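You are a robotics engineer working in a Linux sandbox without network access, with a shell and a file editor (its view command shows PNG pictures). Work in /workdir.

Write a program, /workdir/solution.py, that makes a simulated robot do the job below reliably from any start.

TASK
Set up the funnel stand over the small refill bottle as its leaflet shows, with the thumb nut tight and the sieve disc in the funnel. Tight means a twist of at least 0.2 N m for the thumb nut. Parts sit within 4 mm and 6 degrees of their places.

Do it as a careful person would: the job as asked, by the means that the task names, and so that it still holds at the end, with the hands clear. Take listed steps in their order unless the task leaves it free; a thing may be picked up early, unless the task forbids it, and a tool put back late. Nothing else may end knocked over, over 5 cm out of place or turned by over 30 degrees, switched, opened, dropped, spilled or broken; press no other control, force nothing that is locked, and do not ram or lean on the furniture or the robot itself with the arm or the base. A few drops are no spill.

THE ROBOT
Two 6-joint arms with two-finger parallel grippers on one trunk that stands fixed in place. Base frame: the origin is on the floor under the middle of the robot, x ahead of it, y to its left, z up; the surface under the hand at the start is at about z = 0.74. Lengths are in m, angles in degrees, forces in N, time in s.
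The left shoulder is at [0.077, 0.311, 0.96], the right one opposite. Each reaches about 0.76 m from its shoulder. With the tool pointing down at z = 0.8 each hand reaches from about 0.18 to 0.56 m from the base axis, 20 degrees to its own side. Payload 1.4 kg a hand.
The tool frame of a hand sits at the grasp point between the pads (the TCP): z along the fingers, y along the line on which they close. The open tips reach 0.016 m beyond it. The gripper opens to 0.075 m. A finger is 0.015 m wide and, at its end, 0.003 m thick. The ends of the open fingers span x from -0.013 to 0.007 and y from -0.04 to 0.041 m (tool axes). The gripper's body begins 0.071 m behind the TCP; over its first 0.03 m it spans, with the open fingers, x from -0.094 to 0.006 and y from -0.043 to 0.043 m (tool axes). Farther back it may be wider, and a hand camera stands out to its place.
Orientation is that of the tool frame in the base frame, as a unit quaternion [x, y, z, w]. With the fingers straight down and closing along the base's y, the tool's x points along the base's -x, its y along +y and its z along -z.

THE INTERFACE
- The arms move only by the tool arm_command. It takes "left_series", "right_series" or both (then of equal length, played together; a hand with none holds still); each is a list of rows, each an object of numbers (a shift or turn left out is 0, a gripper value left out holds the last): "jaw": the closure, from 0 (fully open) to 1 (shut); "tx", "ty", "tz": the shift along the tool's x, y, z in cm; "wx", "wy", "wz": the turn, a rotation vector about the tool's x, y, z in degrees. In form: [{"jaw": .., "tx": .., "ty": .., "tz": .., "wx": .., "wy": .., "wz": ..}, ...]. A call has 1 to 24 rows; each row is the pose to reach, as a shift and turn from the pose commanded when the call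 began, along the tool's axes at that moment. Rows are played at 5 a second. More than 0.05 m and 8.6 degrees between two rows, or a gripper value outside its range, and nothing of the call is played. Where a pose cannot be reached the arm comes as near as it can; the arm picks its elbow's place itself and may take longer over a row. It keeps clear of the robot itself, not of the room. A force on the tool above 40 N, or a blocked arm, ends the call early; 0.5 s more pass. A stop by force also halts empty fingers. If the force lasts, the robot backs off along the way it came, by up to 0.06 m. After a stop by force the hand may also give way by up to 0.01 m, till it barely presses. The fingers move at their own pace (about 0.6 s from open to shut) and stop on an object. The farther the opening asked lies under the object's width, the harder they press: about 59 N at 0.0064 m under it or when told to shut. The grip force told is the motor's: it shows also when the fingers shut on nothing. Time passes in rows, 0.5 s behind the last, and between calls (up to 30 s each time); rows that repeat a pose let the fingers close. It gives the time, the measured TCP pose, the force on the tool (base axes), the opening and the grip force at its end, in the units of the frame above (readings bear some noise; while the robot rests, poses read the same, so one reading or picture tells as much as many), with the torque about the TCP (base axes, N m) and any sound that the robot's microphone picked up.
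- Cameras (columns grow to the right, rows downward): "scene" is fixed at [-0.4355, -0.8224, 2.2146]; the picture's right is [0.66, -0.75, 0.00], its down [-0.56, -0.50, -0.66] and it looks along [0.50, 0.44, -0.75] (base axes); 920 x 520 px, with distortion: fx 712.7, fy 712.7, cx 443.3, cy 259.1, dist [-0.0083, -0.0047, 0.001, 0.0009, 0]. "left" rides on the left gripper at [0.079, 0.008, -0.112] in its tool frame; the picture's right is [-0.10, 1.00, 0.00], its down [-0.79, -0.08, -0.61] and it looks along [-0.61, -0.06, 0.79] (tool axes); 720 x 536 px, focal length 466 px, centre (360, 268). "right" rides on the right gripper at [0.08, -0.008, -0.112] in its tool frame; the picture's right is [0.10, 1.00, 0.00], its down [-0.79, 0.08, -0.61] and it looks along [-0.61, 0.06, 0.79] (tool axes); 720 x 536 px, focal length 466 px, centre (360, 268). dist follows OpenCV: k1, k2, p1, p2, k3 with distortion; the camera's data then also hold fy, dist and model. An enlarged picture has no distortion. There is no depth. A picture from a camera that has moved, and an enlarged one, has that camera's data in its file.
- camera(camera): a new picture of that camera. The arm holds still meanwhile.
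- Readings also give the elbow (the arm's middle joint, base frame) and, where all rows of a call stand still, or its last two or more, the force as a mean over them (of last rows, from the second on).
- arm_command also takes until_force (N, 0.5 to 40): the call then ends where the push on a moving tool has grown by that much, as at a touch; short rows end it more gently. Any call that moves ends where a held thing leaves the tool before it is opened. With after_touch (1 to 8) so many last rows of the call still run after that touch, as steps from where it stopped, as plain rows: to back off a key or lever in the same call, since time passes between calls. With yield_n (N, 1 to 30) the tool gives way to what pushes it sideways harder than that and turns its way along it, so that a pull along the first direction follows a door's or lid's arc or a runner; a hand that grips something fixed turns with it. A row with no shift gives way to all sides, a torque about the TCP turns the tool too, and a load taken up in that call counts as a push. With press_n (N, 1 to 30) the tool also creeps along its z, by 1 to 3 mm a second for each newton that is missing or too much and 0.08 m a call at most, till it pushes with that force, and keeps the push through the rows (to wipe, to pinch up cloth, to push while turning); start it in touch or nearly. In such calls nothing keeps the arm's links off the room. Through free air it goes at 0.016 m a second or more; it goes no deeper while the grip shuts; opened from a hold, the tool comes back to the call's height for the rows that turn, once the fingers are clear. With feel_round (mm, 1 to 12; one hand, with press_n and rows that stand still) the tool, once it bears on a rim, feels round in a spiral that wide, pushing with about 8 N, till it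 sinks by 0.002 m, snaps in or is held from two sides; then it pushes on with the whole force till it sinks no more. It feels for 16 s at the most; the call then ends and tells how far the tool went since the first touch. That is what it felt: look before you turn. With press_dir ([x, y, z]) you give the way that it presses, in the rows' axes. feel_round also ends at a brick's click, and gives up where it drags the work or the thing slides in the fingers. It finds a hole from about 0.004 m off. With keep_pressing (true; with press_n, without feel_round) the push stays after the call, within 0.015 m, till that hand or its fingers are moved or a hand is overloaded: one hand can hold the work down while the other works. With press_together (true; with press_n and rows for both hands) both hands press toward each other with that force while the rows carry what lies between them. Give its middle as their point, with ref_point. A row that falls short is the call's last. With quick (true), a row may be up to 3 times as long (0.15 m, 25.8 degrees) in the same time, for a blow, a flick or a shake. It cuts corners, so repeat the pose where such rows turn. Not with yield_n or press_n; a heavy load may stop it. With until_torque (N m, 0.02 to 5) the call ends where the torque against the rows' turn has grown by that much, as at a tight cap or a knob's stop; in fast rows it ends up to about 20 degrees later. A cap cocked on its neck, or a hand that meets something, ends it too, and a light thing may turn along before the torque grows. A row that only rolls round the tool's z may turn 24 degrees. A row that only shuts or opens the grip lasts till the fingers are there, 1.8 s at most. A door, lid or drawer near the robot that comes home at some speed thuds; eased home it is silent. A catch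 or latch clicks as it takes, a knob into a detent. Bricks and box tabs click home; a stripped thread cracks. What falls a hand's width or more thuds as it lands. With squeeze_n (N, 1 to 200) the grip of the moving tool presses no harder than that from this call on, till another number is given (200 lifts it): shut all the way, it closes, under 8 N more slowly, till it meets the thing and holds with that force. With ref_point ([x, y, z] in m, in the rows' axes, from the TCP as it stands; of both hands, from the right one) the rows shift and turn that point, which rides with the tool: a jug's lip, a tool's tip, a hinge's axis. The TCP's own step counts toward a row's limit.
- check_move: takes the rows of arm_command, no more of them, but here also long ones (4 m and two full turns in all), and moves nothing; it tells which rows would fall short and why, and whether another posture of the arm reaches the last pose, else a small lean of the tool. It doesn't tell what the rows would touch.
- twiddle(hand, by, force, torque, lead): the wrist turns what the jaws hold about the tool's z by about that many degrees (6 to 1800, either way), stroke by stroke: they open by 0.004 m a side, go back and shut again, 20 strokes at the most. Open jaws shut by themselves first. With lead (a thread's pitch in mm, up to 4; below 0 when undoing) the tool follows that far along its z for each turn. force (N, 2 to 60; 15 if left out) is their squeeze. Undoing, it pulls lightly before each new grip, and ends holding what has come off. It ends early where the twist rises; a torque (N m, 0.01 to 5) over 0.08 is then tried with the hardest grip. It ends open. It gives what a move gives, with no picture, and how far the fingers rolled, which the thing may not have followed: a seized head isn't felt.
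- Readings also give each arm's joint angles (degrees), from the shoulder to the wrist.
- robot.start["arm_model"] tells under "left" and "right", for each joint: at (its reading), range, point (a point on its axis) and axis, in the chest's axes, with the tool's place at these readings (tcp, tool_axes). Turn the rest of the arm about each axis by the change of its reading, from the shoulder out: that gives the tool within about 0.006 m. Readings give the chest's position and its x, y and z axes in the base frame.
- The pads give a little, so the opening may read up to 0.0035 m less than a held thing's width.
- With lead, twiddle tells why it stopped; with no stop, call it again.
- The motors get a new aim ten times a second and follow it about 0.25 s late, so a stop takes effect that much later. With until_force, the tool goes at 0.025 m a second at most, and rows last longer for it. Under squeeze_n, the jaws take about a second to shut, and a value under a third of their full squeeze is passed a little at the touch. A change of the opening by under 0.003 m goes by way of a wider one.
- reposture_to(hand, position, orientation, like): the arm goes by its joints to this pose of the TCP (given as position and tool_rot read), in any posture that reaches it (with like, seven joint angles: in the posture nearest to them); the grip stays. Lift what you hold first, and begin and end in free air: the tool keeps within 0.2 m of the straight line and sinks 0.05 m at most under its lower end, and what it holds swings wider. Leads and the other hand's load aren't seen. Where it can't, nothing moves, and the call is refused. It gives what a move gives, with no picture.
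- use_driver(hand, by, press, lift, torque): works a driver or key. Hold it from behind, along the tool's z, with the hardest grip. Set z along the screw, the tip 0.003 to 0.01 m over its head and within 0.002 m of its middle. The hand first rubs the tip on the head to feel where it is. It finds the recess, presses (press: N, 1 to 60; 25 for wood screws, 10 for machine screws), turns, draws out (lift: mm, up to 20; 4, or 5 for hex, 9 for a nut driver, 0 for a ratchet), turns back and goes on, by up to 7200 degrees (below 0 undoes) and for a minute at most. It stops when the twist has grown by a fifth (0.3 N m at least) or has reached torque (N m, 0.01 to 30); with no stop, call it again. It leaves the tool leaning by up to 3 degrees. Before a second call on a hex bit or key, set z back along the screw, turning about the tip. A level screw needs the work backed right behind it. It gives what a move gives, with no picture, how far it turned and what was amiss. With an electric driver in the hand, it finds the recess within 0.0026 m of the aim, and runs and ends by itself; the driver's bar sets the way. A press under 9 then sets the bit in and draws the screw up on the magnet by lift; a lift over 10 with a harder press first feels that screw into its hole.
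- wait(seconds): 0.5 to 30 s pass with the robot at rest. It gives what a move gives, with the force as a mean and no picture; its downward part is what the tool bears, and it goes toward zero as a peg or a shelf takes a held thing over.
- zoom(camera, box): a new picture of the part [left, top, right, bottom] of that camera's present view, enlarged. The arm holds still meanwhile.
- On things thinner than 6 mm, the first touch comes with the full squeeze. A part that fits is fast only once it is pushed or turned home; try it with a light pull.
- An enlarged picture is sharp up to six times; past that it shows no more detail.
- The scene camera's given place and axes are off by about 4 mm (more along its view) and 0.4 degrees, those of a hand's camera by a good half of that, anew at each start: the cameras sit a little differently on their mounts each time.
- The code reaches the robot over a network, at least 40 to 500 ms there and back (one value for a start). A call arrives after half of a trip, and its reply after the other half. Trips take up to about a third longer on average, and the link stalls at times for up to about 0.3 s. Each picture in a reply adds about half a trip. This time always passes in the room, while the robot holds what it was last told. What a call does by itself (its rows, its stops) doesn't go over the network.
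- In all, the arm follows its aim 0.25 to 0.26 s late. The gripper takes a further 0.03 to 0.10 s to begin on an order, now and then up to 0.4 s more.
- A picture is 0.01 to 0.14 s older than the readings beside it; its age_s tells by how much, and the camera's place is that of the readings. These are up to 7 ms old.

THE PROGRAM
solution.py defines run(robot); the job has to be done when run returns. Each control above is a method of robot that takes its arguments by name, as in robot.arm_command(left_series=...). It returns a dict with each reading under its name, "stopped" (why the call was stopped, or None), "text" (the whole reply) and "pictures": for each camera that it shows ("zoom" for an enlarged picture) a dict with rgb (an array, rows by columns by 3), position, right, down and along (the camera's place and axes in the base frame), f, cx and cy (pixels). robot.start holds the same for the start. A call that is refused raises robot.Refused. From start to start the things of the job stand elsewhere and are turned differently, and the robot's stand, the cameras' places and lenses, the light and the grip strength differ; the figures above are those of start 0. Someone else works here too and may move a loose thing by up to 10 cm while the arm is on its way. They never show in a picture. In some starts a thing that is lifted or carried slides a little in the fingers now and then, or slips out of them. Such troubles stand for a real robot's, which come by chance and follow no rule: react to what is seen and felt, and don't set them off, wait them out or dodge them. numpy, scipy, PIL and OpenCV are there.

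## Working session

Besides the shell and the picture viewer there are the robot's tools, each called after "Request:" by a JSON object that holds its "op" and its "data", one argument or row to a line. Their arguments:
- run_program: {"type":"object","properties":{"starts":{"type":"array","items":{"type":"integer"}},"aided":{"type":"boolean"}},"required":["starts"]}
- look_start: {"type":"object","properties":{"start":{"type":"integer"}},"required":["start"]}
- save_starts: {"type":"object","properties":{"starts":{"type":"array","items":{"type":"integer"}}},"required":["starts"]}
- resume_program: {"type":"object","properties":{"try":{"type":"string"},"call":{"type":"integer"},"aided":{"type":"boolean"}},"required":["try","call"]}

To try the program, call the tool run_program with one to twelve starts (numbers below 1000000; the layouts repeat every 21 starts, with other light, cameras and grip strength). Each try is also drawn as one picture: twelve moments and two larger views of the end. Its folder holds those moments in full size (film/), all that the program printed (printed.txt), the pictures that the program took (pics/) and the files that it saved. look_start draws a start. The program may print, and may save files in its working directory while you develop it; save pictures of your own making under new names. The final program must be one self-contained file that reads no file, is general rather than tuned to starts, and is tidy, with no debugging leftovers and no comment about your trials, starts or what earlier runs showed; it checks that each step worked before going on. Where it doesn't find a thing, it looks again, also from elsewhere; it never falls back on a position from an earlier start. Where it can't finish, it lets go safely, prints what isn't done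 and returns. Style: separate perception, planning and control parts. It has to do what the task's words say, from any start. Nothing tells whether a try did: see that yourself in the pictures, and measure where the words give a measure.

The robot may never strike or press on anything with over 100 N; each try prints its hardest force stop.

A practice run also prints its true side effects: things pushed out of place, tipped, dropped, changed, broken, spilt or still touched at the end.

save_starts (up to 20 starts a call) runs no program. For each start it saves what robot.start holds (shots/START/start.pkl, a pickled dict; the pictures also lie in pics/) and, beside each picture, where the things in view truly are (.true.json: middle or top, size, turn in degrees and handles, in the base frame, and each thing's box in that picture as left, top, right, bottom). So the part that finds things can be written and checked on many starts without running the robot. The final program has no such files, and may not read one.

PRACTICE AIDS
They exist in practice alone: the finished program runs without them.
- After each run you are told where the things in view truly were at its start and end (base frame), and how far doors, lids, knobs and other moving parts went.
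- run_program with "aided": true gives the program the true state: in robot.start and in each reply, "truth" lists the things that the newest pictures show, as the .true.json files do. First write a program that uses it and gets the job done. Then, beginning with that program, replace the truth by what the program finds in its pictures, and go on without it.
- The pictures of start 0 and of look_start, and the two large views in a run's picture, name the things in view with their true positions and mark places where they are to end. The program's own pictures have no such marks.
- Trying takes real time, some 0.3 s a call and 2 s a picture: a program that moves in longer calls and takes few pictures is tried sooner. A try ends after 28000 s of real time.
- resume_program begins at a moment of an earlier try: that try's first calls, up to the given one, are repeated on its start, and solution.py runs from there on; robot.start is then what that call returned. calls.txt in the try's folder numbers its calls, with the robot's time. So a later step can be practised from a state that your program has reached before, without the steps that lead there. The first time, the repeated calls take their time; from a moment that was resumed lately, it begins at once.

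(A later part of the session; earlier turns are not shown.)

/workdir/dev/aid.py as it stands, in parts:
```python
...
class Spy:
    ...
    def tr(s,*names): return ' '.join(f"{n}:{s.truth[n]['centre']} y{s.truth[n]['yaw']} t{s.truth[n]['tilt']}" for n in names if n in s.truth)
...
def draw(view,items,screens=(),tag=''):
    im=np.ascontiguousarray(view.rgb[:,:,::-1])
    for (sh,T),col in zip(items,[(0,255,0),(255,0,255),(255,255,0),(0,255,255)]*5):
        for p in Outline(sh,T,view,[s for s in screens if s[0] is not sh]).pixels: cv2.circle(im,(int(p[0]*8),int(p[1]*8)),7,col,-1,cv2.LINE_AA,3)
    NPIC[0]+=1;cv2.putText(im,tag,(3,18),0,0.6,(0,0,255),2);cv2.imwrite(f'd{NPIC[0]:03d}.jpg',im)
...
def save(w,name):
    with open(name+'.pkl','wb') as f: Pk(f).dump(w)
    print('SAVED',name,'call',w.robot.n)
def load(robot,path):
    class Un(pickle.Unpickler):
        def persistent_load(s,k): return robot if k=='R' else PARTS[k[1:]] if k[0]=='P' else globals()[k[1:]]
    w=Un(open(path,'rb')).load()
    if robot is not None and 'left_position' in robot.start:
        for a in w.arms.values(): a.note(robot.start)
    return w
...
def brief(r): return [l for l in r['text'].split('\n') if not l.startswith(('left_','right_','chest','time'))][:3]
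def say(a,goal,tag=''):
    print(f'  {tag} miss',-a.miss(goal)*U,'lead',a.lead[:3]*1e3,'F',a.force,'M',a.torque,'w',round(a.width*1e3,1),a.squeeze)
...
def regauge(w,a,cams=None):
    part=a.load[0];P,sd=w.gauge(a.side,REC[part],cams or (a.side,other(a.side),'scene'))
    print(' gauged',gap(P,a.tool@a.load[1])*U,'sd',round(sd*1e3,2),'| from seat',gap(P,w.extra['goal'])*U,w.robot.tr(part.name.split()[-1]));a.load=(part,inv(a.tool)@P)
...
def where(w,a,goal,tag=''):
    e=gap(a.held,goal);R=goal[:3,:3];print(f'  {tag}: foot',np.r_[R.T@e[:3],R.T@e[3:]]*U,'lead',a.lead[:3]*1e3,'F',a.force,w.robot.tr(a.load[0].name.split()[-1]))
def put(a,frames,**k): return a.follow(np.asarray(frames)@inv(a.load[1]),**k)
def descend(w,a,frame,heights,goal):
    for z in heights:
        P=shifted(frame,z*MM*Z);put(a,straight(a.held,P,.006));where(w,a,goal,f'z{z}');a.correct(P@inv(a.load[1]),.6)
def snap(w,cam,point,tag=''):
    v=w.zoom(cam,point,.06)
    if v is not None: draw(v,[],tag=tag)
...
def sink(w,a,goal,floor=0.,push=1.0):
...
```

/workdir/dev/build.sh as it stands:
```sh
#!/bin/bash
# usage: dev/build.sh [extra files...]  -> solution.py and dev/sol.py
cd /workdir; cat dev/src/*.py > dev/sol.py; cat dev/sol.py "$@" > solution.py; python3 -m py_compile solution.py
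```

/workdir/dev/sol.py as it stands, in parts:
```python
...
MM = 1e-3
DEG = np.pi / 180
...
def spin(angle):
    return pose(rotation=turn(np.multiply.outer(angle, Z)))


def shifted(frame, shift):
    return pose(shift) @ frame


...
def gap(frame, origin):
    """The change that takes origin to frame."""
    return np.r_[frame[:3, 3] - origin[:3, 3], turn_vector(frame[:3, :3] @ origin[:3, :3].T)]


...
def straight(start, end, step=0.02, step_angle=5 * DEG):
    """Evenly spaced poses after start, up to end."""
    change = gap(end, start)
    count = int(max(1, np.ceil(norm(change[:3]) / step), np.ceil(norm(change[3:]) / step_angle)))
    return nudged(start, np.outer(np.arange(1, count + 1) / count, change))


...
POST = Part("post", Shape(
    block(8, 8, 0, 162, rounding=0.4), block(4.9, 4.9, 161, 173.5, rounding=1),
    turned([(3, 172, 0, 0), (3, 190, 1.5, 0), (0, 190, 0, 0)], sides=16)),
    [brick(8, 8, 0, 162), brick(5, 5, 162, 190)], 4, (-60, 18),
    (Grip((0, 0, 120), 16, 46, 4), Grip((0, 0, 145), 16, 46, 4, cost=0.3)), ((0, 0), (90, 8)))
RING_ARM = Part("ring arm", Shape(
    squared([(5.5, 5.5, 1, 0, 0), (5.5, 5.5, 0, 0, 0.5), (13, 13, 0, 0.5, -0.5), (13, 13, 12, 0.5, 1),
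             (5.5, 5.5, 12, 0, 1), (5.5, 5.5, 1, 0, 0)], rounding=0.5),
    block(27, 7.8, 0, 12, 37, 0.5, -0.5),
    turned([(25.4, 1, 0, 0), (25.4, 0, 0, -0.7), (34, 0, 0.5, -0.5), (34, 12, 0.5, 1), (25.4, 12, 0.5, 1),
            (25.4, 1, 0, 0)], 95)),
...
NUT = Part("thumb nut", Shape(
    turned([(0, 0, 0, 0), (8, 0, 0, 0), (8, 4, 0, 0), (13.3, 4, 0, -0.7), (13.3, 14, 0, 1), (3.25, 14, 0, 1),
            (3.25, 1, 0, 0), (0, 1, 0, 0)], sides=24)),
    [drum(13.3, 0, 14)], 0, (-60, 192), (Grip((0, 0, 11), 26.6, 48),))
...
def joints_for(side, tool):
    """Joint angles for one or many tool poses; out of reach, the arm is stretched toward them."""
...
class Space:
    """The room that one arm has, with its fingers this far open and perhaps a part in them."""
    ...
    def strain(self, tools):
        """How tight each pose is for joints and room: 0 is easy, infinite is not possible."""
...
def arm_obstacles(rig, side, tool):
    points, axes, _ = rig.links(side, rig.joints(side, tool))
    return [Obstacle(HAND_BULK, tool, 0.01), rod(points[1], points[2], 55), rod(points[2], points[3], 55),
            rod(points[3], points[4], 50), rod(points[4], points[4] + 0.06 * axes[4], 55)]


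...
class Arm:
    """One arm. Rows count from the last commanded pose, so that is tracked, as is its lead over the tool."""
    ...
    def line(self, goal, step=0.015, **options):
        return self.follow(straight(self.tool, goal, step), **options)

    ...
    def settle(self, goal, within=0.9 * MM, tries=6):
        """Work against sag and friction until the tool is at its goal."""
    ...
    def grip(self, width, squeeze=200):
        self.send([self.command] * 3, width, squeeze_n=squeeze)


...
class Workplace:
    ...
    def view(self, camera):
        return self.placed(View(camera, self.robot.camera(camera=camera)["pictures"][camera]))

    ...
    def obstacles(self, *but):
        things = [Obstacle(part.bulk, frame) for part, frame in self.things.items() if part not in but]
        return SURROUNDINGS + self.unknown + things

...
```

View /workdir/tmp/a.png

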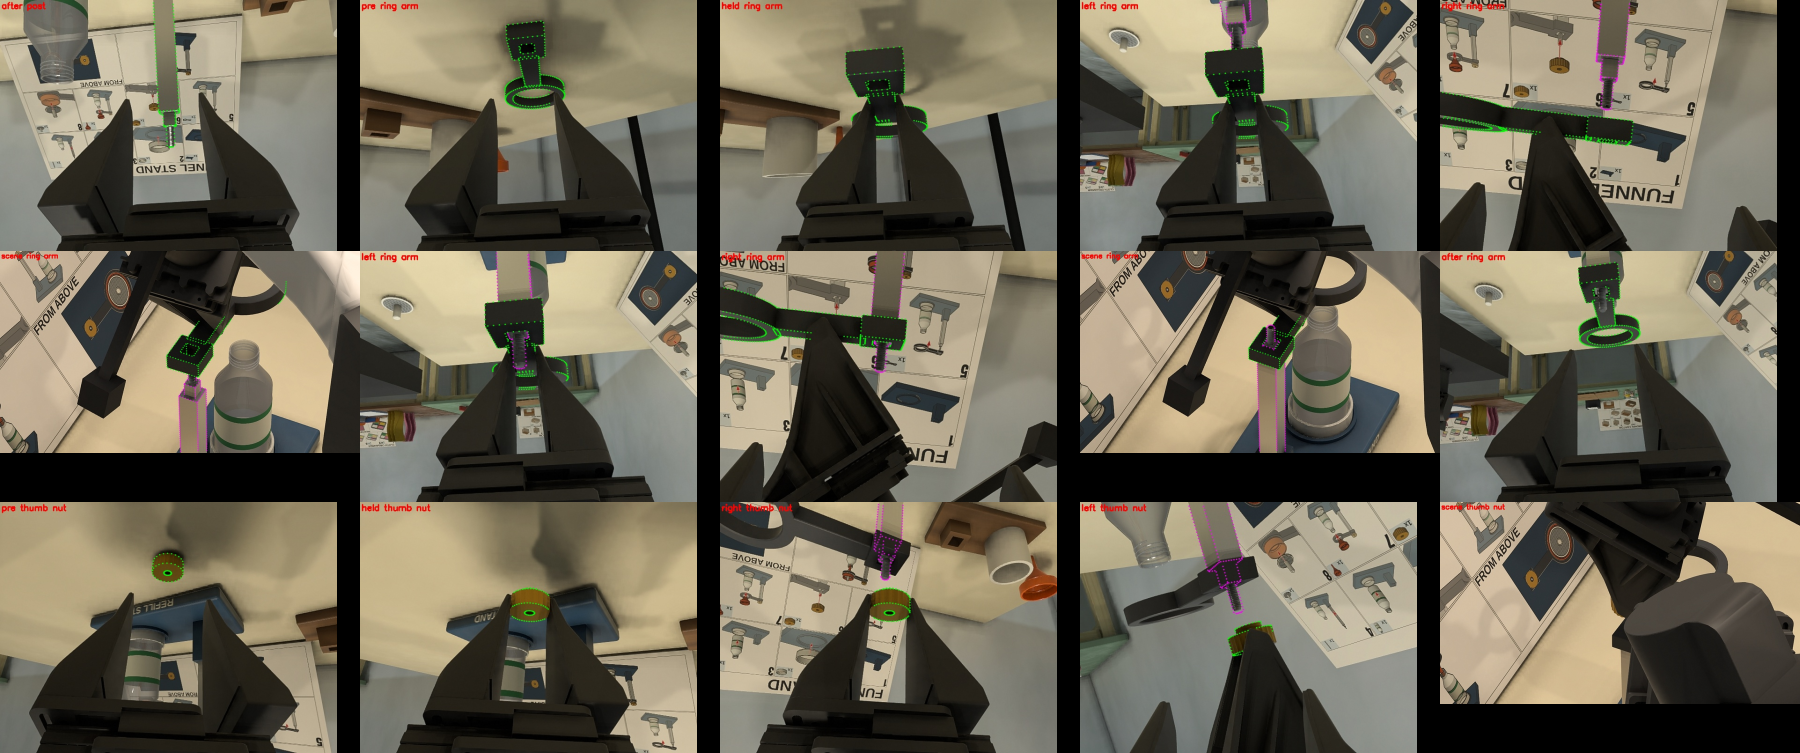

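```bash
cd /workdir && cat > dev/exp021.py <<'EOF'
def run(robot):
    robot=Spy(robot);w=load(robot,'/workdir/runs/020_start20/s5.pkl');a=w.arms['right'];g=w.extra['goal']
    regauge(w,a)
    th=np.arange(-180,181,5)
    sp=Space(w.rig,a.side,w.obstacles(POST,RING_ARM)+arm_obstacles(w.rig,'left',w.arms['left'].tool),.035)
    st=sp.strain(shifted(g,.016*Z)@spin(th*DEG)@inv(a.load[1]));print([(int(t),round(s,1)) for t,s in zip(th,st) if s<9][::2])
    ok=th[st<1.2];hi,lo=ok.max(),ok.min();print(hi,lo)
    descend(w,a,g,[24,21,19,18],g)
    ok=sink(w,a,g);S=lambda t:snap(w,'left',g[:3,3]+.016*Z,t);S('sunk');print(brief(robot.last))
    z=gap(a.held,g)[2]
    for t in np.linspace(0,lo,4)[1:]:
        put(a,straight(a.held,shifted(g,(z-.001)*Z)@spin(t*DEG)),push=-1.5*Z);print(brief(robot.last));S('turn');where(w,a,g,f'turn {t}');print(a.torque)
    save(w,'n1')
    put(a,[shifted(a.held,z*MM*Z) for z in (2,4,6,8)]);S('pull');where(w,a,g,'pull')
    print(robot.truth['nut'])
EOF
dev/build.sh dev/aid.py dev/exp021.py
```

```text
(no output)
```

Request:
{"op": "resume_program", "data": {
  "try": "020_start20",
  "call": 184,
  "aided": true
}}

```text
start 20: the program ran to its end; ended at 351 s after 21 calls; force stops 0; side effects: fs nut is still touched; picture: runs/021_start20/film.png
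truly, at the start (base frame, m): drip cup middle [0.414, -0.21, 0.749], turned -23.0 degrees; small refill bottle middle [0.547, -0.246, 0.802], turned 73.0 degrees; square post middle [0.564, 0.147, 0.849], turned -82.0 degrees; ring arm middle [0.387, 0.224, 0.746], turned 54.0 degrees; small orange funnel middle [0.571, 0.326, 0.779], turned -146.0 degrees; sieve disc middle [0.236, -0.217, 0.755], turned -174.0 degrees; thumb nut middle [0.363, 0.017, 0.747], turned 9.0 degrees; funnel stand base middle [0.47, -0.05, 0.774], turned -90.0 degrees; funnel holder middle [0.556, 0.197, 0.78], turned -82.0 degrees
truly, at the end (base frame, m): small refill bottle middle [0.469, -0.085, 0.823], turned 120.0 degrees; square post middle [0.47, 0.01, 0.86], turned -91.0 degrees; ring arm middle [0.469, -0.049, 0.929], turned -91.0 degrees; small orange funnel middle [0.571, 0.326, 0.779], turned -146.0 degrees; sieve disc middle [0.236, -0.217, 0.755], turned -174.0 degrees; thumb nut middle [0.469, 0.009, 0.952], turned 25.0 degrees; funnel stand base middle [0.47, -0.05, 0.774], turned -90.0 degrees; funnel holder middle [0.555, 0.197, 0.78], turned -82.0 degrees; funnel stand leaflet middle [0.73, -0.084, 0.873], turned -89.0 degrees
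9 20.83 -0.11 -0.27  0.21] nut:[0.471, 0.013, 0.961] y60.0 t1
[(-35, np.float64(0.9)), (-25, np.float64(0.0)), (-15, np.float64(0.0)), (-5, np.float64(0.0)), (5, np.float64(0.0)), (15, np.float64(0.0)), (25, np.float64(0.0)), (35, np.float64(0.0)), (45, np.float64(0.0)), (55, np.float64(0.0)), (65, np.float64(0.0))]
70 -35
  z24: foot [ 3.37  0.86 20.87  0.12 -0.13  0.04] lead [3.83 4.14 2.28] F [-2.7 -1.4 -1.9] nut:[0.473, 0.011, 0.961] y60.0 t1
  z21: foot [ 1.88  1.19 18.84 -0.03 -0.    0.24] lead [2.03 3.16 4.17] F [7.7 6.3 2.7] nut:[0.472, 0.01, 0.959] y60.0 t1
  z19: foot [ 0.94 -0.27 17.62 -0.13  0.13  0.21] lead [1.12 2.19 5.47] F [1.7 1.5 0.4] nut:[0.471, 0.009, 0.958] y60.0 t1
  z18: foot [ 0.24 -0.04 17.11 -0.19  0.27  0.06] lead [0.5  2.17 6.29] F [2.8 2.8 1. ] nut:[0.471, 0.009, 0.957] y60.0 t1
  sink0: foot [-1.37  1.    4.7   0.23  0.08  0.19] lead [0.29 2.09 6.8 ] F [-5.8 -4.8 -0.9] nut:[0.469, 0.009, 0.946] y60.0 t1
  sink0: foot [-1.39  1.14  4.92  0.4  -0.53  0.13] lead [0.29 2.09 6.8 ] F [0.6 0.9 1.1] nut:[0.469, 0.008, 0.946] y60.0 t1
  sink1: foot [-0.57  0.7   5.02  0.21 -0.25  0.07] lead [0.29 2.09 6.8 ] F [-1.2 -1.   0.1] nut:[0.47, 0.009, 0.946] y60.0 t0
  sink2: foot [-1.58  1.8   5.41  0.38 -0.42  0.25] lead [0.29 2.09 6.8 ] F [5.1 4.2 1.5] nut:[0.47, 0.009, 0.946] y60.0 t1
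  sink3: foot [-1.18  1.48  5.01  0.18 -0.28  0.19] lead [0.29 2.09 6.8 ] F [-2.2 -1.6 -1.3] nut:[0.47, 0.009, 0.946] y60.0 t0
['5.53 times; it has an f, cx and cy of its own']
["right joints allow a turn about the tool's z of: [80.0, -150.0]"]
  turn -11.666666666666666: foot [ -0.67   1.61   4.93   0.47  -0.19 -11.16] lead [0.29 2.09 6.8 ] F [-6.5 -4.8 -2.2] nut:[0.47, 0.008, 0.946] y49.0 t1
[-0.03 -0.12  0.09]
["right joints allow a turn about the tool's z of: [70.0, -170.0]"]
  turn -23.333333333333332: foot [ -0.64   2.07   4.89   0.58  -0.13 -22.63] lead [0.29 2.09 6.8 ] F [-4.3 -4.1 -3.2] nut:[0.469, 0.009, 0.946] y37.0 t1
[ 0.02 -0.09  0.07]
["right joints allow a turn about the tool's z of: [50.0, -20.0]"]
  turn -35.0: foot [  0.24   1.5    4.71   0.59  -0.07 -34.6 ] lead [0.29 2.09 6.8 ] F [ -9.2 -10.8  -5.9] nut:[0.469, 0.009, 0.946] y25.0 t0
[ 0.03 -0.08  0.13]
SAVED n1 call 19
  pull: foot [  0.45   1.68  11.71   0.64   0.06 -34.69] lead [0.29 2.09 6.8 ] F [-9.7 -9.5 -7.5] nut:[0.469, 0.009, 0.952] y25.0 t0
{'name': 'thumb nut', 'centre': [0.469, 0.009, 0.952], 'size': [0.027, 0.027, 0.014], 'yaw': 25.0, 'tilt': 0, 'foot_top_z': [0.945, 0.959]}
```

```bash
cd /workdir && cat > dev/exp022.py <<'EOF'
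def run(robot):
    robot=Spy(robot);w=load(robot,'/workdir/runs/021_start20/n1.pkl');a=w.arms['right'];g=w.extra['goal']
    z=gap(a.held,g)[2];hi,lo=60,-30;lead=a.lead.copy()
    at=lambda t,z:shifted(g,z*Z)@spin(t*DEG)
    now=-35;total=35
    for k in range(34):
        a.lead=lead.copy()
        put(a,[at(now,z)]);a.grip(.038,40)
        put(a,[at(t,z) for t in np.linspace(now,hi,14)[1:]]);e0=gap(a.held,at(hi,z))*U
        a.grip(0,40);e1=gap(a.held,at(hi,z))*U;m0=a.torque[2]
        st=put(a,[at(t,z) for t in np.linspace(hi,lo,14)[1:]]+[at(lo,z)]*2,push=-1.0*Z,until_torque=.3)
        e=gap(a.held,g)*U;now=e[5];total+=hi-now;z-=(hi-now)/360*MM
        v=w.view('left') if k%4==0 or st or k>24 else None
        print(k,round(total),'open',e0[:3],'shut',e1[:3],'end',e,'M',m0,a.torque[2],round(a.width*1e3,1),st,robot.tr('nut','arm') if v else '')
        if st: print(brief(robot.last));break
    save(w,'n2');snap(w,'left',g[:3,3]+.01*Z)
    print(robot.wait(seconds=1)['right_wrist_torque'])
EOF
dev/build.sh dev/aid.py dev/exp022.py
```

```text
(no output)
```

Request:
{"op": "resume_program", "data": {
  "try": "021_start20",
  "call": 203,
  "aided": true
}}

```text
start 20: the program ran to its end; ended at 707 s after 164 calls; force stops 0; side effects: none; picture: runs/022_start20/film.png
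truly, at the start (base frame, m): drip cup middle [0.414, -0.21, 0.749], turned -23.0 degrees; small refill bottle middle [0.547, -0.246, 0.802], turned 73.0 degrees; square post middle [0.564, 0.147, 0.849], turned -82.0 degrees; ring arm middle [0.387, 0.224, 0.746], turned 54.0 degrees; small orange funnel middle [0.571, 0.326, 0.779], turned -146.0 degrees; sieve disc middle [0.236, -0.217, 0.755], turned -174.0 degrees; thumb nut middle [0.363, 0.017, 0.747], turned 9.0 degrees; funnel stand base middle [0.47, -0.05, 0.774], turned -90.0 degrees; funnel holder middle [0.556, 0.197, 0.78], turned -82.0 degrees
truly, at the end (base frame, m): small refill bottle middle [0.469, -0.085, 0.823], turned 120.0 degrees; square post middle [0.47, 0.009, 0.853], turned -90.0 degrees; ring arm middle [0.469, -0.049, 0.926], turned -92.0 degrees; small orange funnel middle [0.571, 0.326, 0.779], turned -146.0 degrees; sieve disc middle [0.236, -0.217, 0.755], turned -174.0 degrees; thumb nut middle [0.47, 0.009, 0.94], turned 38.0 degrees; funnel stand base middle [0.47, -0.05, 0.774], turned -90.0 degrees; funnel holder middle [0.555, 0.197, 0.78], turned -82.0 degrees; funnel stand leaflet middle [0.73, -0.084, 0.873], turned -89.0 degrees
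.08   1.16  -1.44 -29.81] M -0.02 0.05 25.1 None 
16 1561 open [0.1  3.61 8.04] shut [0.19 3.95 7.06] end [  4.85   0.04   7.47   0.83  -1.26 -30.02] M -0.01 0.04 25.1 None nut:[0.469, 0.009, 0.943] y26.0 t1 arm:[0.469, -0.049, 0.923] y-90.0 t5
17 1650 open [0.65 3.35 7.8 ] shut [0.28 4.06 7.91] end [  4.63   0.12   8.28   0.8   -1.49 -29.79] M 0.0 0.03 25.0 None 
18 1740 open [-0.03  3.    8.63] shut [-0.08  3.12  8.86] end [  4.53   0.77   8.68   0.72  -1.5  -29.93] M -0.01 0.07 25.2 None 
19 1830 open [ 0.97  3.27 10.1 ] shut [0.05 3.38 9.59] end [  4.15   1.59   9.76   1.17  -1.22 -29.93] M 0.01 0.06 25.2 None 
20 1920 open [0.96 3.18 8.66] shut [0.07 2.91 5.54] end [  3.8    0.41   4.93   0.8   -0.87 -29.64] M -0.02 0.01 25.2 None nut:[0.469, 0.009, 0.942] y29.0 t1 arm:[0.468, -0.049, 0.923] y-90.0 t5
21 2010 open [0.14 3.67 8.58] shut [-0.03  3.94  7.37] end [  4.66   0.4    6.65   0.91  -0.99 -29.98] M -0.04 0.05 25.0 None 
22 2100 open [0.16 4.19 6.92] shut [0.82 3.8  5.56] end [  5.23   0.53   3.76   0.79  -1.12 -29.9 ] M -0.02 0.08 24.8 None 
23 2189 open [0.83 2.75 8.21] shut [0.53 3.6  8.23] end [  4.61   0.33   7.07   1.01  -1.35 -29.74] M 0.0 0.04 25.3 None 
24 2279 open [0.93 3.5  7.45] shut [0.53 3.4  5.75] end [  4.33   0.49   4.65   0.93  -1.11 -29.98] M 0.02 0.08 24.9 None nut:[0.469, 0.009, 0.941] y30.0 t1 arm:[0.468, -0.049, 0.923] y-91.0 t4
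25 2370 open [0.88 4.45 6.29] shut [-0.18  4.4   6.79] end [  5.19   0.13   5.18   1.08  -1.23 -30.07] M -0.02 0.03 24.9 None nut:[0.469, 0.009, 0.94] y-60.0 t1 arm:[0.468, -0.049, 0.924] y-91.0 t3
26 2459 open [0.66 3.17 8.14] shut [0.49 3.47 8.15] end [  5.2    0.26   6.29   0.89  -1.59 -29.65] M 0.0 0.05 25.2 None nut:[0.469, 0.009, 0.94] y-150.0 t1 arm:[0.468, -0.049, 0.925] y-91.0 t2
27 2549 open [0.04 2.96 7.76] shut [0.32 3.07 7.57] end [  4.12   0.49   5.05   0.87  -1.11 -29.76] M -0.06 0.12 25.1 None nut:[0.469, 0.009, 0.94] y120.0 t1 arm:[0.467, -0.049, 0.926] y-92.0 t1
28 2639 open [1.15 3.65 8.26] shut [0.3  3.87 8.04] end [  6.83   2.02   6.31   1.81  -1.39 -30.01] M -0.01 0.11 24.7 None nut:[0.47, 0.011, 0.94] y41.0 t0 arm:[0.467, -0.047, 0.927] y-93.0 t0
29 2667 open [0.45 2.94 8.  ] shut [-0.45  3.32  7.6 ] end [ 8.2  11.63 10.02  2.08 -3.18 32.27] M 0.03 0.03 0.0 stopped in row 5 (right hand): the held thing left the tool; the commanded pose is now the measured one nut:[0.469, 0.009, 0.94] y38.0 t1 arm:[0.467, -0.049, 0.926] y-92.0 t1
['taken']
SAVED n2 call 162
[0.02, 0.0, -0.01]
```

```bash
cd /workdir && tail -8 runs/021_start20/calls.txt; cat runs/022_start20/printed.txt | cut -c1-260
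```

```text
198 347.1 s arm_command
199 347.1 s zoom
200 348.3 s arm_command
201 348.4 s zoom
202 349.6 s arm_command
203 349.7 s zoom
204 351.1 s arm_command
205 351.2 s zoom
0 125 open [-0.65  3.39  9.02] shut [-0.36  4.74 10.89] end [  1.97   2.29  15.11   1.71  -0.78 -29.89] M 0.01 0.0 0.9 None nut:[0.47, 0.009, 0.946] y16.0 t0 arm:[0.469, -0.049, 0.923] y-90.0 t4
1 215 open [-0.65  3.05  7.79] shut [ 0.1   6.36 10.65] end [  2.67   2.67  15.04   1.95  -0.98 -29.82] M -0.01 0.01 0.0 None 
2 304 open [0.46 3.45 7.15] shut [-0.35  3.05  6.15] end [  4.06   0.5    9.95   0.87  -1.11 -29.76] M -0.01 0.03 25.8 None 
3 394 open [-0.24  2.2   6.72] shut [-0.1   2.43  7.22] end [  3.49   0.55  11.15   0.77  -1.24 -29.78] M -0.01 0.04 26.0 None 
4 484 open [-0.4   5.05  7.25] shut [0.09 3.46 7.16] end [  5.06   0.8   10.66   1.12  -1.08 -29.81] M -0.01 0.1 24.9 None nut:[0.469, 0.009, 0.945] y105.0 t1 arm:[0.468, -0.049, 0.923] y-90.0 t4
5 574 open [0.33 2.97 8.42] shut [ 1.16  5.58 10.54] end [  2.84   2.61  14.35   1.86  -1.13 -29.86] M 0.04 0.04 0.0 None 
6 664 open [-0.41  3.5   7.56] shut [-0.15  4.05  5.37] end [  4.99   0.06   8.55   1.04  -0.86 -30.07] M 0.01 0.06 25.2 None 
7 754 open [0.57 3.02 8.31] shut [ 1.19  5.99 10.96] end [  3.05   2.66  13.95   1.97  -1.12 -29.83] M -0.01 0.02 0.1 None 
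8 843 open [0.19 1.56 7.66] shut [0.08 2.33 7.78] end [  3.79   0.79  10.85   0.82  -1.23 -29.54] M -0.01 0.13 25.8 None nut:[0.469, 0.009, 0.944] y-71.0 t1 arm:[0.469, -0.049, 0.923] y-90.0 t5
9 933 open [-0.02  2.91  8.3 ] shut [-0.17  2.98  8.6 ] end [  4.68   0.74  11.27   1.48  -1.29 -29.73] M 0.01 0.01 25.0 None 
10 1023 open [-0.53  3.02  8.94] shut [ 1.16  4.97 11.01] end [  3.39   2.92  13.74   2.03  -0.97 -29.68] M -0.06 0.02 0.1 None 
11 1112 open [0.88 3.51 8.31] shut [0.46 2.66 5.23] end [  4.67   0.19   6.95   0.59  -1.15 -29.6 ] M -0.02 0.02 25.6 None 
12 1202 open [-0.15  4.61  9.02] shut [0.92 3.8  8.79] end [  5.04   0.02  10.59   0.94  -1.58 -29.4 ] M -0.04 0.07 25.3 None nut:[0.469, 0.008, 0.944] y24.0 t1 arm:[0.469, -0.049, 0.923] y-90.0 t5
13 1291 open [0.28 3.41 6.99] shut [-0.24  3.78  7.29] end [  4.38   0.37   8.68   0.89  -1.59 -29.65] M -0.02 0.05 25.0 None 
14 1381 open [-0.45  3.54  7.24] shut [0.21 4.12 7.55] end [  5.39  -0.33   8.48   0.79  -1.46 -29.31] M -0.02 0.02 25.1 None 
15 1471 open [0.22 4.32 8.81] shut [0.05 3.93 8.32] end [  4.94  -0.02   9.08   1.16  -1.44 -29.81] M -0.02 0.05 25.1 None 
16 1561 open [0.1  3.61 8.04] shut [0.19 3.95 7.06] end [  4.85   0.04   7.47   0.83  -1.26 -30.02] M -0.01 0.04 25.1 None nut:[0.469, 0.009, 0.943] y26.0 t1 arm:[0.469, -0.049, 0.923] y-90.0 t5
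17 1650 open [0.65 3.35 7.8 ] shut [0.28 4.06 7.91] end [  4.63   0.12   8.28   0.8   -1.49 -29.79] M 0.0 0.03 25.0 None 
18 1740 open [-0.03  3.    8.63] shut [-0.08  3.12  8.86] end [  4.53   0.77   8.68   0.72  -1.5  -29.93] M -0.01 0.07 25.2 None 
19 1830 open [ 0.97  3.27 10.1 ] shut [0.05 3.38 9.59] end [  4.15   1.59   9.76   1.17  -1.22 -29.93] M 0.01 0.06 25.2 None 
20 1920 open [0.96 3.18 8.66] shut [0.07 2.91 5.54] end [  3.8    0.41   4.93   0.8   -0.87 -29.64] M -0.02 0.01 25.2 None nut:[0.469, 0.009, 0.942] y29.0 t1 arm:[0.468, -0.049, 0.923] y-90.0 t5
21 2010 open [0.14 3.67 8.58] shut [-0.03  3.94  7.37] end [  4.66   0.4    6.65   0.91  -0.99 -29.98] M -0.04 0.05 25.0 None 
22 2100 open [0.16 4.19 6.92] shut [0.82 3.8  5.56] end [  5.23   0.53   3.76   0.79  -1.12 -29.9 ] M -0.02 0.08 24.8 None 
23 2189 open [0.83 2.75 8.21] shut [0.53 3.6  8.23] end [  4.61   0.33   7.07   1.01  -1.35 -29.74] M 0.0 0.04 25.3 None 
24 2279 open [0.93 3.5  7.45] shut [0.53 3.4  5.75] end [  4.33   0.49   4.65   0.93  -1.11 -29.98] M 0.02 0.08 24.9 None nut:[0.469, 0.009, 0.941] y30.0 t1 arm:[0.468, -0.049, 0.923] y-91.0 t4
25 2370 open [0.88 4.45 6.29] shut [-0.18  4.4   6.79] end [  5.19   0.13   5.18   1.08  -1.23 -30.07] M -0.02 0.03 24.9 None nut:[0.469, 0.009, 0.94] y-60.0 t1 arm:[0.468, -0.049, 0.924] y-91.0 t3
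26 2459 open [0.66 3.17 8.14] shut [0.49 3.47 8.15] end [  5.2    0.26   6.29   0.89  -1.59 -29.65] M 0.0 0.05 25.2 None nut:[0.469, 0.009, 0.94] y-150.0 t1 arm:[0.468, -0.049, 0.925] y-91.0 t2
27 2549 open [0.04 2.96 7.76] shut [0.32 3.07 7.57] end [  4.12   0.49   5.05   0.87  -1.11 -29.76] M -0.06 0.12 25.1 None nut:[0.469, 0.009, 0.94] y120.0 t1 arm:[0.467, -0.049, 0.926] y-92.0 t1
28 2639 open [1.15 3.65 8.26] shut [0.3  3.87 8.04] end [  6.83   2.02   6.31   1.81  -1.39 -30.01] M -0.01 0.11 24.7 None nut:[0.47, 0.011, 0.94] y41.0 t0 arm:[0.467, -0.047, 0.927] y-93.0 t0
29 2667 open [0.45 2.94 8.  ] shut [-0.45  3.32  7.6 ] end [ 8.2  11.63 10.02  2.08 -3.18 32.27] M 0.03 0.03 0.0 stopped in row 5 (right hand): the held thing left the tool; the commanded pose is now the measured one nut:[0.469, 0.009, 0.94] y38.0 t1 arm:[0.46
['taken']
SAVED n2 call 162
[0.02, 0.0, -0.01]
```

```bash
cd /workdir
tail -3 runs/022_start20/calls.txt
cat > dev/exp023.py <<'EOF'
def run(robot):
    robot=Spy(robot);w=load(robot,'/workdir/runs/022_start20/n2.pkl');a=w.arms['right'];g=w.extra['goal']
    at=lambda t,z:shifted(g,z*Z)@spin(t*DEG)
    a.grip(.04,200);a.lead[:]=0
    for k in range(2):
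        T=at(60,.0)@inv(a.load[1]);a.line(T);a.settle(T);say(a,T);v=w.view('right');draw(v,[(NUT.shape,a.held)]);snap(w,'left',g[:3,3]+.01*Z)
        a.grip(0,200);say(a,T);print(robot.wait(seconds=.5)['right_wrist_torque'])
        for t in range(56,-31,-4):
            put(a,[at(t,0)]*3,push=-1.0*Z);r=robot.last;w.view('left');tr=robot.truth
            e=gap(a.held,g)*U;print(t,e,'M',a.torque,'F',a.force,round(a.width*1e3,1),'nut',tr['nut']['yaw'],'arm',tr['arm']['yaw'],'post',tr['post']['yaw'],[x for x in brief(r) if 'allow' not in x],r['stopped'] or '')
            if r['stopped']: break
        put(a,[a.held]);a.grip(.04,200)
        break
EOF
dev/build.sh dev/aid.py dev/exp023.py
```

```text
365 704.9 s camera
366 705.1 s zoom
367 706.7 s wait
```

Request:
{"op": "resume_program", "data": {
  "try": "022_start20",
  "call": 365,
  "aided": true
}}

```text
start 20: the program ran to its end; ended at 742 s after 58 calls; force stops 0; side effects: fs arm is still touched; picture: runs/023_start20/film.png
truly, at the start (base frame, m): drip cup middle [0.414, -0.21, 0.749], turned -23.0 degrees; small refill bottle middle [0.547, -0.246, 0.802], turned 73.0 degrees; square post middle [0.564, 0.147, 0.849], turned -82.0 degrees; ring arm middle [0.387, 0.224, 0.746], turned 54.0 degrees; small orange funnel middle [0.571, 0.326, 0.779], turned -146.0 degrees; sieve disc middle [0.236, -0.217, 0.755], turned -174.0 degrees; thumb nut middle [0.363, 0.017, 0.747], turned 9.0 degrees; funnel stand base middle [0.47, -0.05, 0.774], turned -90.0 degrees; funnel holder middle [0.556, 0.197, 0.78], turned -82.0 degrees
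truly, at the end (base frame, m): drip cup middle [0.469, -0.085, 0.767], turned 27.0 degrees; small refill bottle middle [0.469, -0.085, 0.823], turned 120.0 degrees; square post middle [0.47, 0.009, 0.853], turned -90.0 degrees; ring arm middle [0.47, -0.049, 0.923], turned -90.0 degrees; small orange funnel middle [0.571, 0.326, 0.779], turned -146.0 degrees; sieve disc middle [0.236, -0.217, 0.755], turned -174.0 degrees; thumb nut middle [0.47, 0.009, 0.944], turned -148.0 degrees; funnel stand base middle [0.47, -0.05, 0.774], turned -90.0 degrees; funnel holder middle [0.555, 0.197, 0.78], turned -82.0 degrees; funnel stand leaflet middle [0.73, -0.084, 0.873], turned -89.0 degrees
2.91 -3.24  0.51  0.16 -9.49] M [ 0.03 -0.06  0.09] F [-1.9 -2.6 -0.4] 25.6 nut -104.0 arm -90.0 post -90.0 [] 
24 [  3.4    2.8   -3.2    0.38   0.31 -13.55] M [ 0.09 -0.1   0.07] F [-1.8 -2.6  0.2] 25.6 nut -108.0 arm -91.0 post -91.0 [] 
20 [  3.7    2.73  -3.03   0.44   0.18 -17.69] M [0.01 0.03 0.04] F [1.7 1.1 0.8] 25.6 nut -112.0 arm -91.0 post -91.0 [] 
16 [  4.22   2.9   -2.77   0.35   0.36 -21.86] M [ 0.03 -0.03  0.05] F [ 1.5 -0.5  1.3] 25.6 nut -116.0 arm -91.0 post -91.0 [] 
12 [  3.89   2.    -3.21   0.58   0.19 -25.73] M [ 0.05 -0.05  0.04] F [-2.7 -3.2  0.4] 25.6 nut -120.0 arm -90.0 post -90.0 [] 
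8 [  3.84   1.7   -3.24   0.57   0.18 -29.67] M [ 0.01 -0.04  0.03] F [-2.1 -3.3  0.2] 25.6 nut -124.0 arm -90.0 post -90.0 [] 
4 [  4.26   1.94  -2.97   0.24   0.33 -33.84] M [ 0.03 -0.09  0.07] F [-2.2 -3.8 -0.8] 25.6 nut -128.0 arm -90.0 post -91.0 [] 
0 [  4.52   1.63  -2.99   0.26   0.38 -37.93] M [ 0.03 -0.05  0.08] F [-1.6 -3.6 -0.6] 25.6 nut -132.0 arm -91.0 post -91.0 [] 
-4 [  4.64   1.4   -2.91   0.17   0.38 -41.61] M [ 0.02 -0.09  0.02] F [-1.  -1.7 -0.2] 25.6 nut -136.0 arm -91.0 post -91.0 [] 
-8 [  4.13   0.69  -2.56   0.71   0.16 -44.39] M [0.02 0.08 0.06] F [2.2 0.7 1.8] 25.6 nut -138.0 arm -90.0 post -90.0 [] 
-12 [  4.11  -0.6   -2.06   1.5   -0.67 -46.93] M [-0.2   0.34  0.11] F [9.4 6.4 3.7] 25.6 nut -141.0 arm -90.0 post -90.0 ['right hand out of reach, approached as far as the arm can: row 3 (row 3: joint 4 at its end (1 is at the shoulder); short by 0.003 m and 1.0 degrees)'] 
-16 [  4.34  -1.84  -2.75   1.93  -1.32 -49.56] M [-0.44  0.33  0.07] F [4.2 1.7 3. ] 25.6 nut -143.0 arm -90.0 post -90.0 [] 
-20 [  4.33  -2.16  -2.83   2.11  -1.47 -50.14] M [-0.46  0.33  0.07] F [3.9 3.1 2.8] 25.6 nut -143.0 arm -90.0 post -90.0 ['right hand out of reach, approached as far as the arm can: row 1 (row 1: joint 4 at its end (1 is at the shoulder); short by 0.002 m and 3.0 degrees)'] 
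-24 [  4.35  -1.99  -2.12   3.18  -2.11 -52.91] M [-0.73  0.56  0.1 ] F [12.2  9.6  4.5] 25.6 nut -145.0 arm -90.0 post -90.0 ['right hand out of reach, approached as far as the arm can: row 3 (row 3: joint 4 at its end (1 is at the shoulder); short by 0.003 m and 1.0 degrees)'] 
-28 [  4.63  -2.91  -2.79   3.35  -2.23 -53.46] M [-0.64  0.46  0.08] F [4.6 4.  3.2] 25.6 nut -146.0 arm -90.0 post -90.0 ['right hand out of reach, approached as far as the arm can: row 1 (row 1: joint 4 at its end (1 is at the shoulder); short by 0.002 m and 3.0 degrees)']
```

```bash
cd /workdir && cat >> dev/aid.py <<'EOF'
LOG=[]
_send=Arm.send
def send(self,commands,widths=None,**o):
    before=joints_for(self.side,self.reading);c0=joints_for(self.side,self.command)
    r=_send(self,commands,widths,**o)
    LOG.append(dict(side=self.side,before=before,c0=c0,cs=joints_for(self.side,np.array(commands)),q=joints_for(self.side,self.reading),load=self.load[0].name if self.load else None,stop=r['stopped'],F=self.force,M=self.torque,t=r['time'],tag=TAG[0]))
    if len(LOG)%10==0: pickle.dump(LOG,open('log.pkl','wb'))
    return r
Arm.send=send;TAG=['']
EOF
cat > dev/exp024.py <<'EOF'
def run(robot):
    robot=Spy(robot);w=load(robot,'/workdir/runs/021_start20/n1.pkl');a=w.arms['right'];g=w.extra['goal']
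    z=gap(a.held,g)[2];hi,lo=60,-25
    at=lambda t,z:shifted(g,z*Z)@spin(t*DEG)
    now=-35;total=35;fine=False
    for k in range(36):
        put(a,[at(now,z)]);a.grip(.038,200)
        put(a,[at(t,z) for t in np.linspace(now,hi,13)[1:]]);a.settle(at(hi,z)@inv(a.load[1]),.0015,3);e0=gap(a.held,at(hi,z))*U
        a.grip(0,200);e1=gap(a.held,at(hi,z))*U;m0=a.torque[2]
        if fine:
            for t in range(hi-5,lo-1,-5):
                put(a,[at(t,z)]*3,push=-1.0*Z);r=robot.last;w.view('left');tr=robot.truth
                e=gap(a.held,g)*U;print(t,e,'M',a.torque,round(a.width*1e3,1),'nut',tr['nut']['yaw'],'arm',tr['arm']['yaw'],tr['arm']['tilt'],'post',tr['post']['yaw'],[x for x in brief(r) if 'allow' not in x],r['stopped'] or '')
                if r['stopped'] or a.torque[2]>1.3: break
            if r['stopped'] or a.torque[2]>.5: break
        else: put(a,[at(t,z) for t in np.linspace(hi,lo,13)[1:]]+[at(lo,z)]*2,push=-1.0*Z)
        e=gap(a.held,g)*U;now=e[5];total+=hi-now;z-=(hi-now)/360*MM
        if k>20: w.view('left');fine=robot.truth['arm']['tilt']<=1
        print(k,round(total),'open',e0[:3],'shut',e1[:3],'end',e[:3],'M',m0,a.torque[2],round(a.width*1e3,1),robot.tr('nut','arm') if k>20 else '')
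    put(a,[a.held]);a.grip(.04,200);w.view('left');print(robot.tr('nut','arm','post'))
EOF
dev/build.sh dev/aid.py dev/exp024.py
```

```text
(no output)
```

Request:
{"op": "resume_program", "data": {
  "try": "021_start20",
  "call": 203,
  "aided": true
}}

```text
start 20: the program ran to its end; ended at 674 s after 222 calls; force stops 0; side effects: none; picture: runs/024_start20/film.png
truly, at the start (base frame, m): drip cup middle [0.414, -0.21, 0.749], turned -23.0 degrees; small refill bottle middle [0.547, -0.246, 0.802], turned 73.0 degrees; square post middle [0.564, 0.147, 0.849], turned -82.0 degrees; ring arm middle [0.387, 0.224, 0.746], turned 54.0 degrees; small orange funnel middle [0.571, 0.326, 0.779], turned -146.0 degrees; sieve disc middle [0.236, -0.217, 0.755], turned -174.0 degrees; thumb nut middle [0.363, 0.017, 0.747], turned 9.0 degrees; funnel stand base middle [0.47, -0.05, 0.774], turned -90.0 degrees; funnel holder middle [0.556, 0.197, 0.78], turned -82.0 degrees
truly, at the end (base frame, m): small refill bottle middle [0.469, -0.085, 0.823], turned 120.0 degrees; square post middle [0.47, 0.01, 0.853], turned -91.0 degrees; ring arm middle [0.47, -0.048, 0.927], turned -90.0 degrees; small orange funnel middle [0.571, 0.326, 0.779], turned -146.0 degrees; sieve disc middle [0.236, -0.217, 0.755], turned -174.0 degrees; thumb nut middle [0.47, 0.01, 0.94], turned 12.0 degrees; funnel stand base middle [0.47, -0.05, 0.774], turned -90.0 degrees; funnel holder middle [0.555, 0.197, 0.78], turned -82.0 degrees; funnel stand leaflet middle [0.73, -0.084, 0.873], turned -89.0 degrees
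 [] 
-10 [ 1.71  2.26 -2.66  0.37  0.14 -9.41] M [ 0.06 -0.07  0.07] 25.8 nut 97.0 arm -90.0 1 post -91.0 [] 
-15 [  1.56   2.27  -2.6    0.26   0.04 -14.3 ] M [ 0.1  -0.05  0.05] 25.8 nut 92.0 arm -90.0 0 post -91.0 [] 
-20 [  2.19   1.91  -2.53   0.27   0.13 -19.28] M [ 0.13 -0.02  0.05] 25.8 nut 87.0 arm -90.0 0 post -91.0 [] 
-25 [  2.12   1.73  -2.44   0.39  -0.06 -24.48] M [ 0.12 -0.06  0.06] 25.8 nut 82.0 arm -89.0 0 post -90.0 [] 
24 2148 open [0.12 0.9  0.1 ] shut [-0.1   0.37 -1.4 ] end [ 2.12  1.73 -2.44] M -0.02 0.06 25.8 nut:[0.469, 0.01, 0.94] y82.0 t0 arm:[0.47, -0.048, 0.927] y-89.0 t0
55 [-1.66  0.84 -1.34 -0.16  0.06 55.67] M [-0.15  0.09  0.04] 25.6 nut 78.0 arm -89.0 1 post -90.0 [] 
50 [-1.52  1.34 -0.89  0.12 -0.11 50.63] M [-0.22  0.11  0.1 ] 25.6 nut 73.0 arm -89.0 1 post -90.0 [] 
45 [-0.98  0.91 -1.52  0.28 -0.04 46.1 ] M [-0.11  0.04  0.05] 25.6 nut 69.0 arm -89.0 1 post -90.0 [] 
40 [-0.46  1.55 -1.26  0.23  0.06 40.9 ] M [-0.12  0.06  0.11] 25.6 nut 63.0 arm -89.0 0 post -90.0 [] 
35 [-0.42  1.16 -1.29  0.34 -0.12 36.45] M [-0.06  0.02  0.14] 25.6 nut 59.0 arm -89.0 1 post -90.0 [] 
30 [-0.12  1.86 -1.34  0.15 -0.16 31.2 ] M [-0.19  0.07  0.12] 25.6 nut 54.0 arm -90.0 0 post -91.0 [] 
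25 [ 0.1   2.02 -1.55  0.15 -0.29 26.83] M [-0.17  0.05  0.16] 25.6 nut 50.0 arm -90.0 0 post -91.0 [] 
20 [ 0.84  1.89 -1.64  0.26 -0.45 22.08] M [-0.08 -0.15  0.26] 25.6 nut 45.0 arm -91.0 0 post -92.0 [] 
15 [ 0.94  2.51 -1.74  0.19 -0.43 17.12] M [ 0.05 -0.13  0.27] 25.6 nut 40.0 arm -91.0 0 post -92.0 [] 
10 [ 0.56  3.5  -1.95  0.12 -0.14 12.59] M [ 0.06 -0.08  0.43] 25.6 nut 36.0 arm -91.0 0 post -92.0 [] 
5 [ 1.4   2.33 -1.61  0.12 -0.46  8.07] M [-0.01 -0.04  0.39] 25.6 nut 31.0 arm -91.0 0 post -92.0 [] 
0 [ 2.4   1.57 -1.67 -0.08 -0.61  2.97] M [-0.01 -0.13  0.43] 25.2 nut 29.0 arm -91.0 0 post -92.0 [] 
-5 [ 1.75  1.77 -1.63  0.12 -0.29 -1.99] M [ 0.03 -0.06  0.4 ] 25.1 nut 28.0 arm -91.0 0 post -92.0 [] 
-10 [ 2.03  1.84 -1.59 -0.   -0.19 -6.55] M [ 0.   -0.11  0.51] 25.1 nut 24.0 arm -91.0 0 post -92.0 [] 
-15 [  1.23   2.95  -1.45  -0.19  -0.16 -11.22] M [ 0.16 -0.02  0.58] 25.1 nut 20.0 arm -91.0 0 post -92.0 [] 
-20 [  1.51   2.7   -1.57  -0.17  -0.13 -16.2 ] M [ 0.11 -0.04  0.66] 25.1 nut 15.0 arm -91.0 0 post -92.0 [] 
-25 [  1.9    2.37  -1.7   -0.35  -0.07 -20.87] M [ 0.16 -0.14  0.76] 25.2 nut 12.0 arm -91.0 0 post -92.0 [] 
nut:[0.47, 0.01, 0.94] y12.0 t0 arm:[0.47, -0.048, 0.927] y-90.0 t0 post:[0.47, 0.01, 0.853] y-91.0 t0
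```

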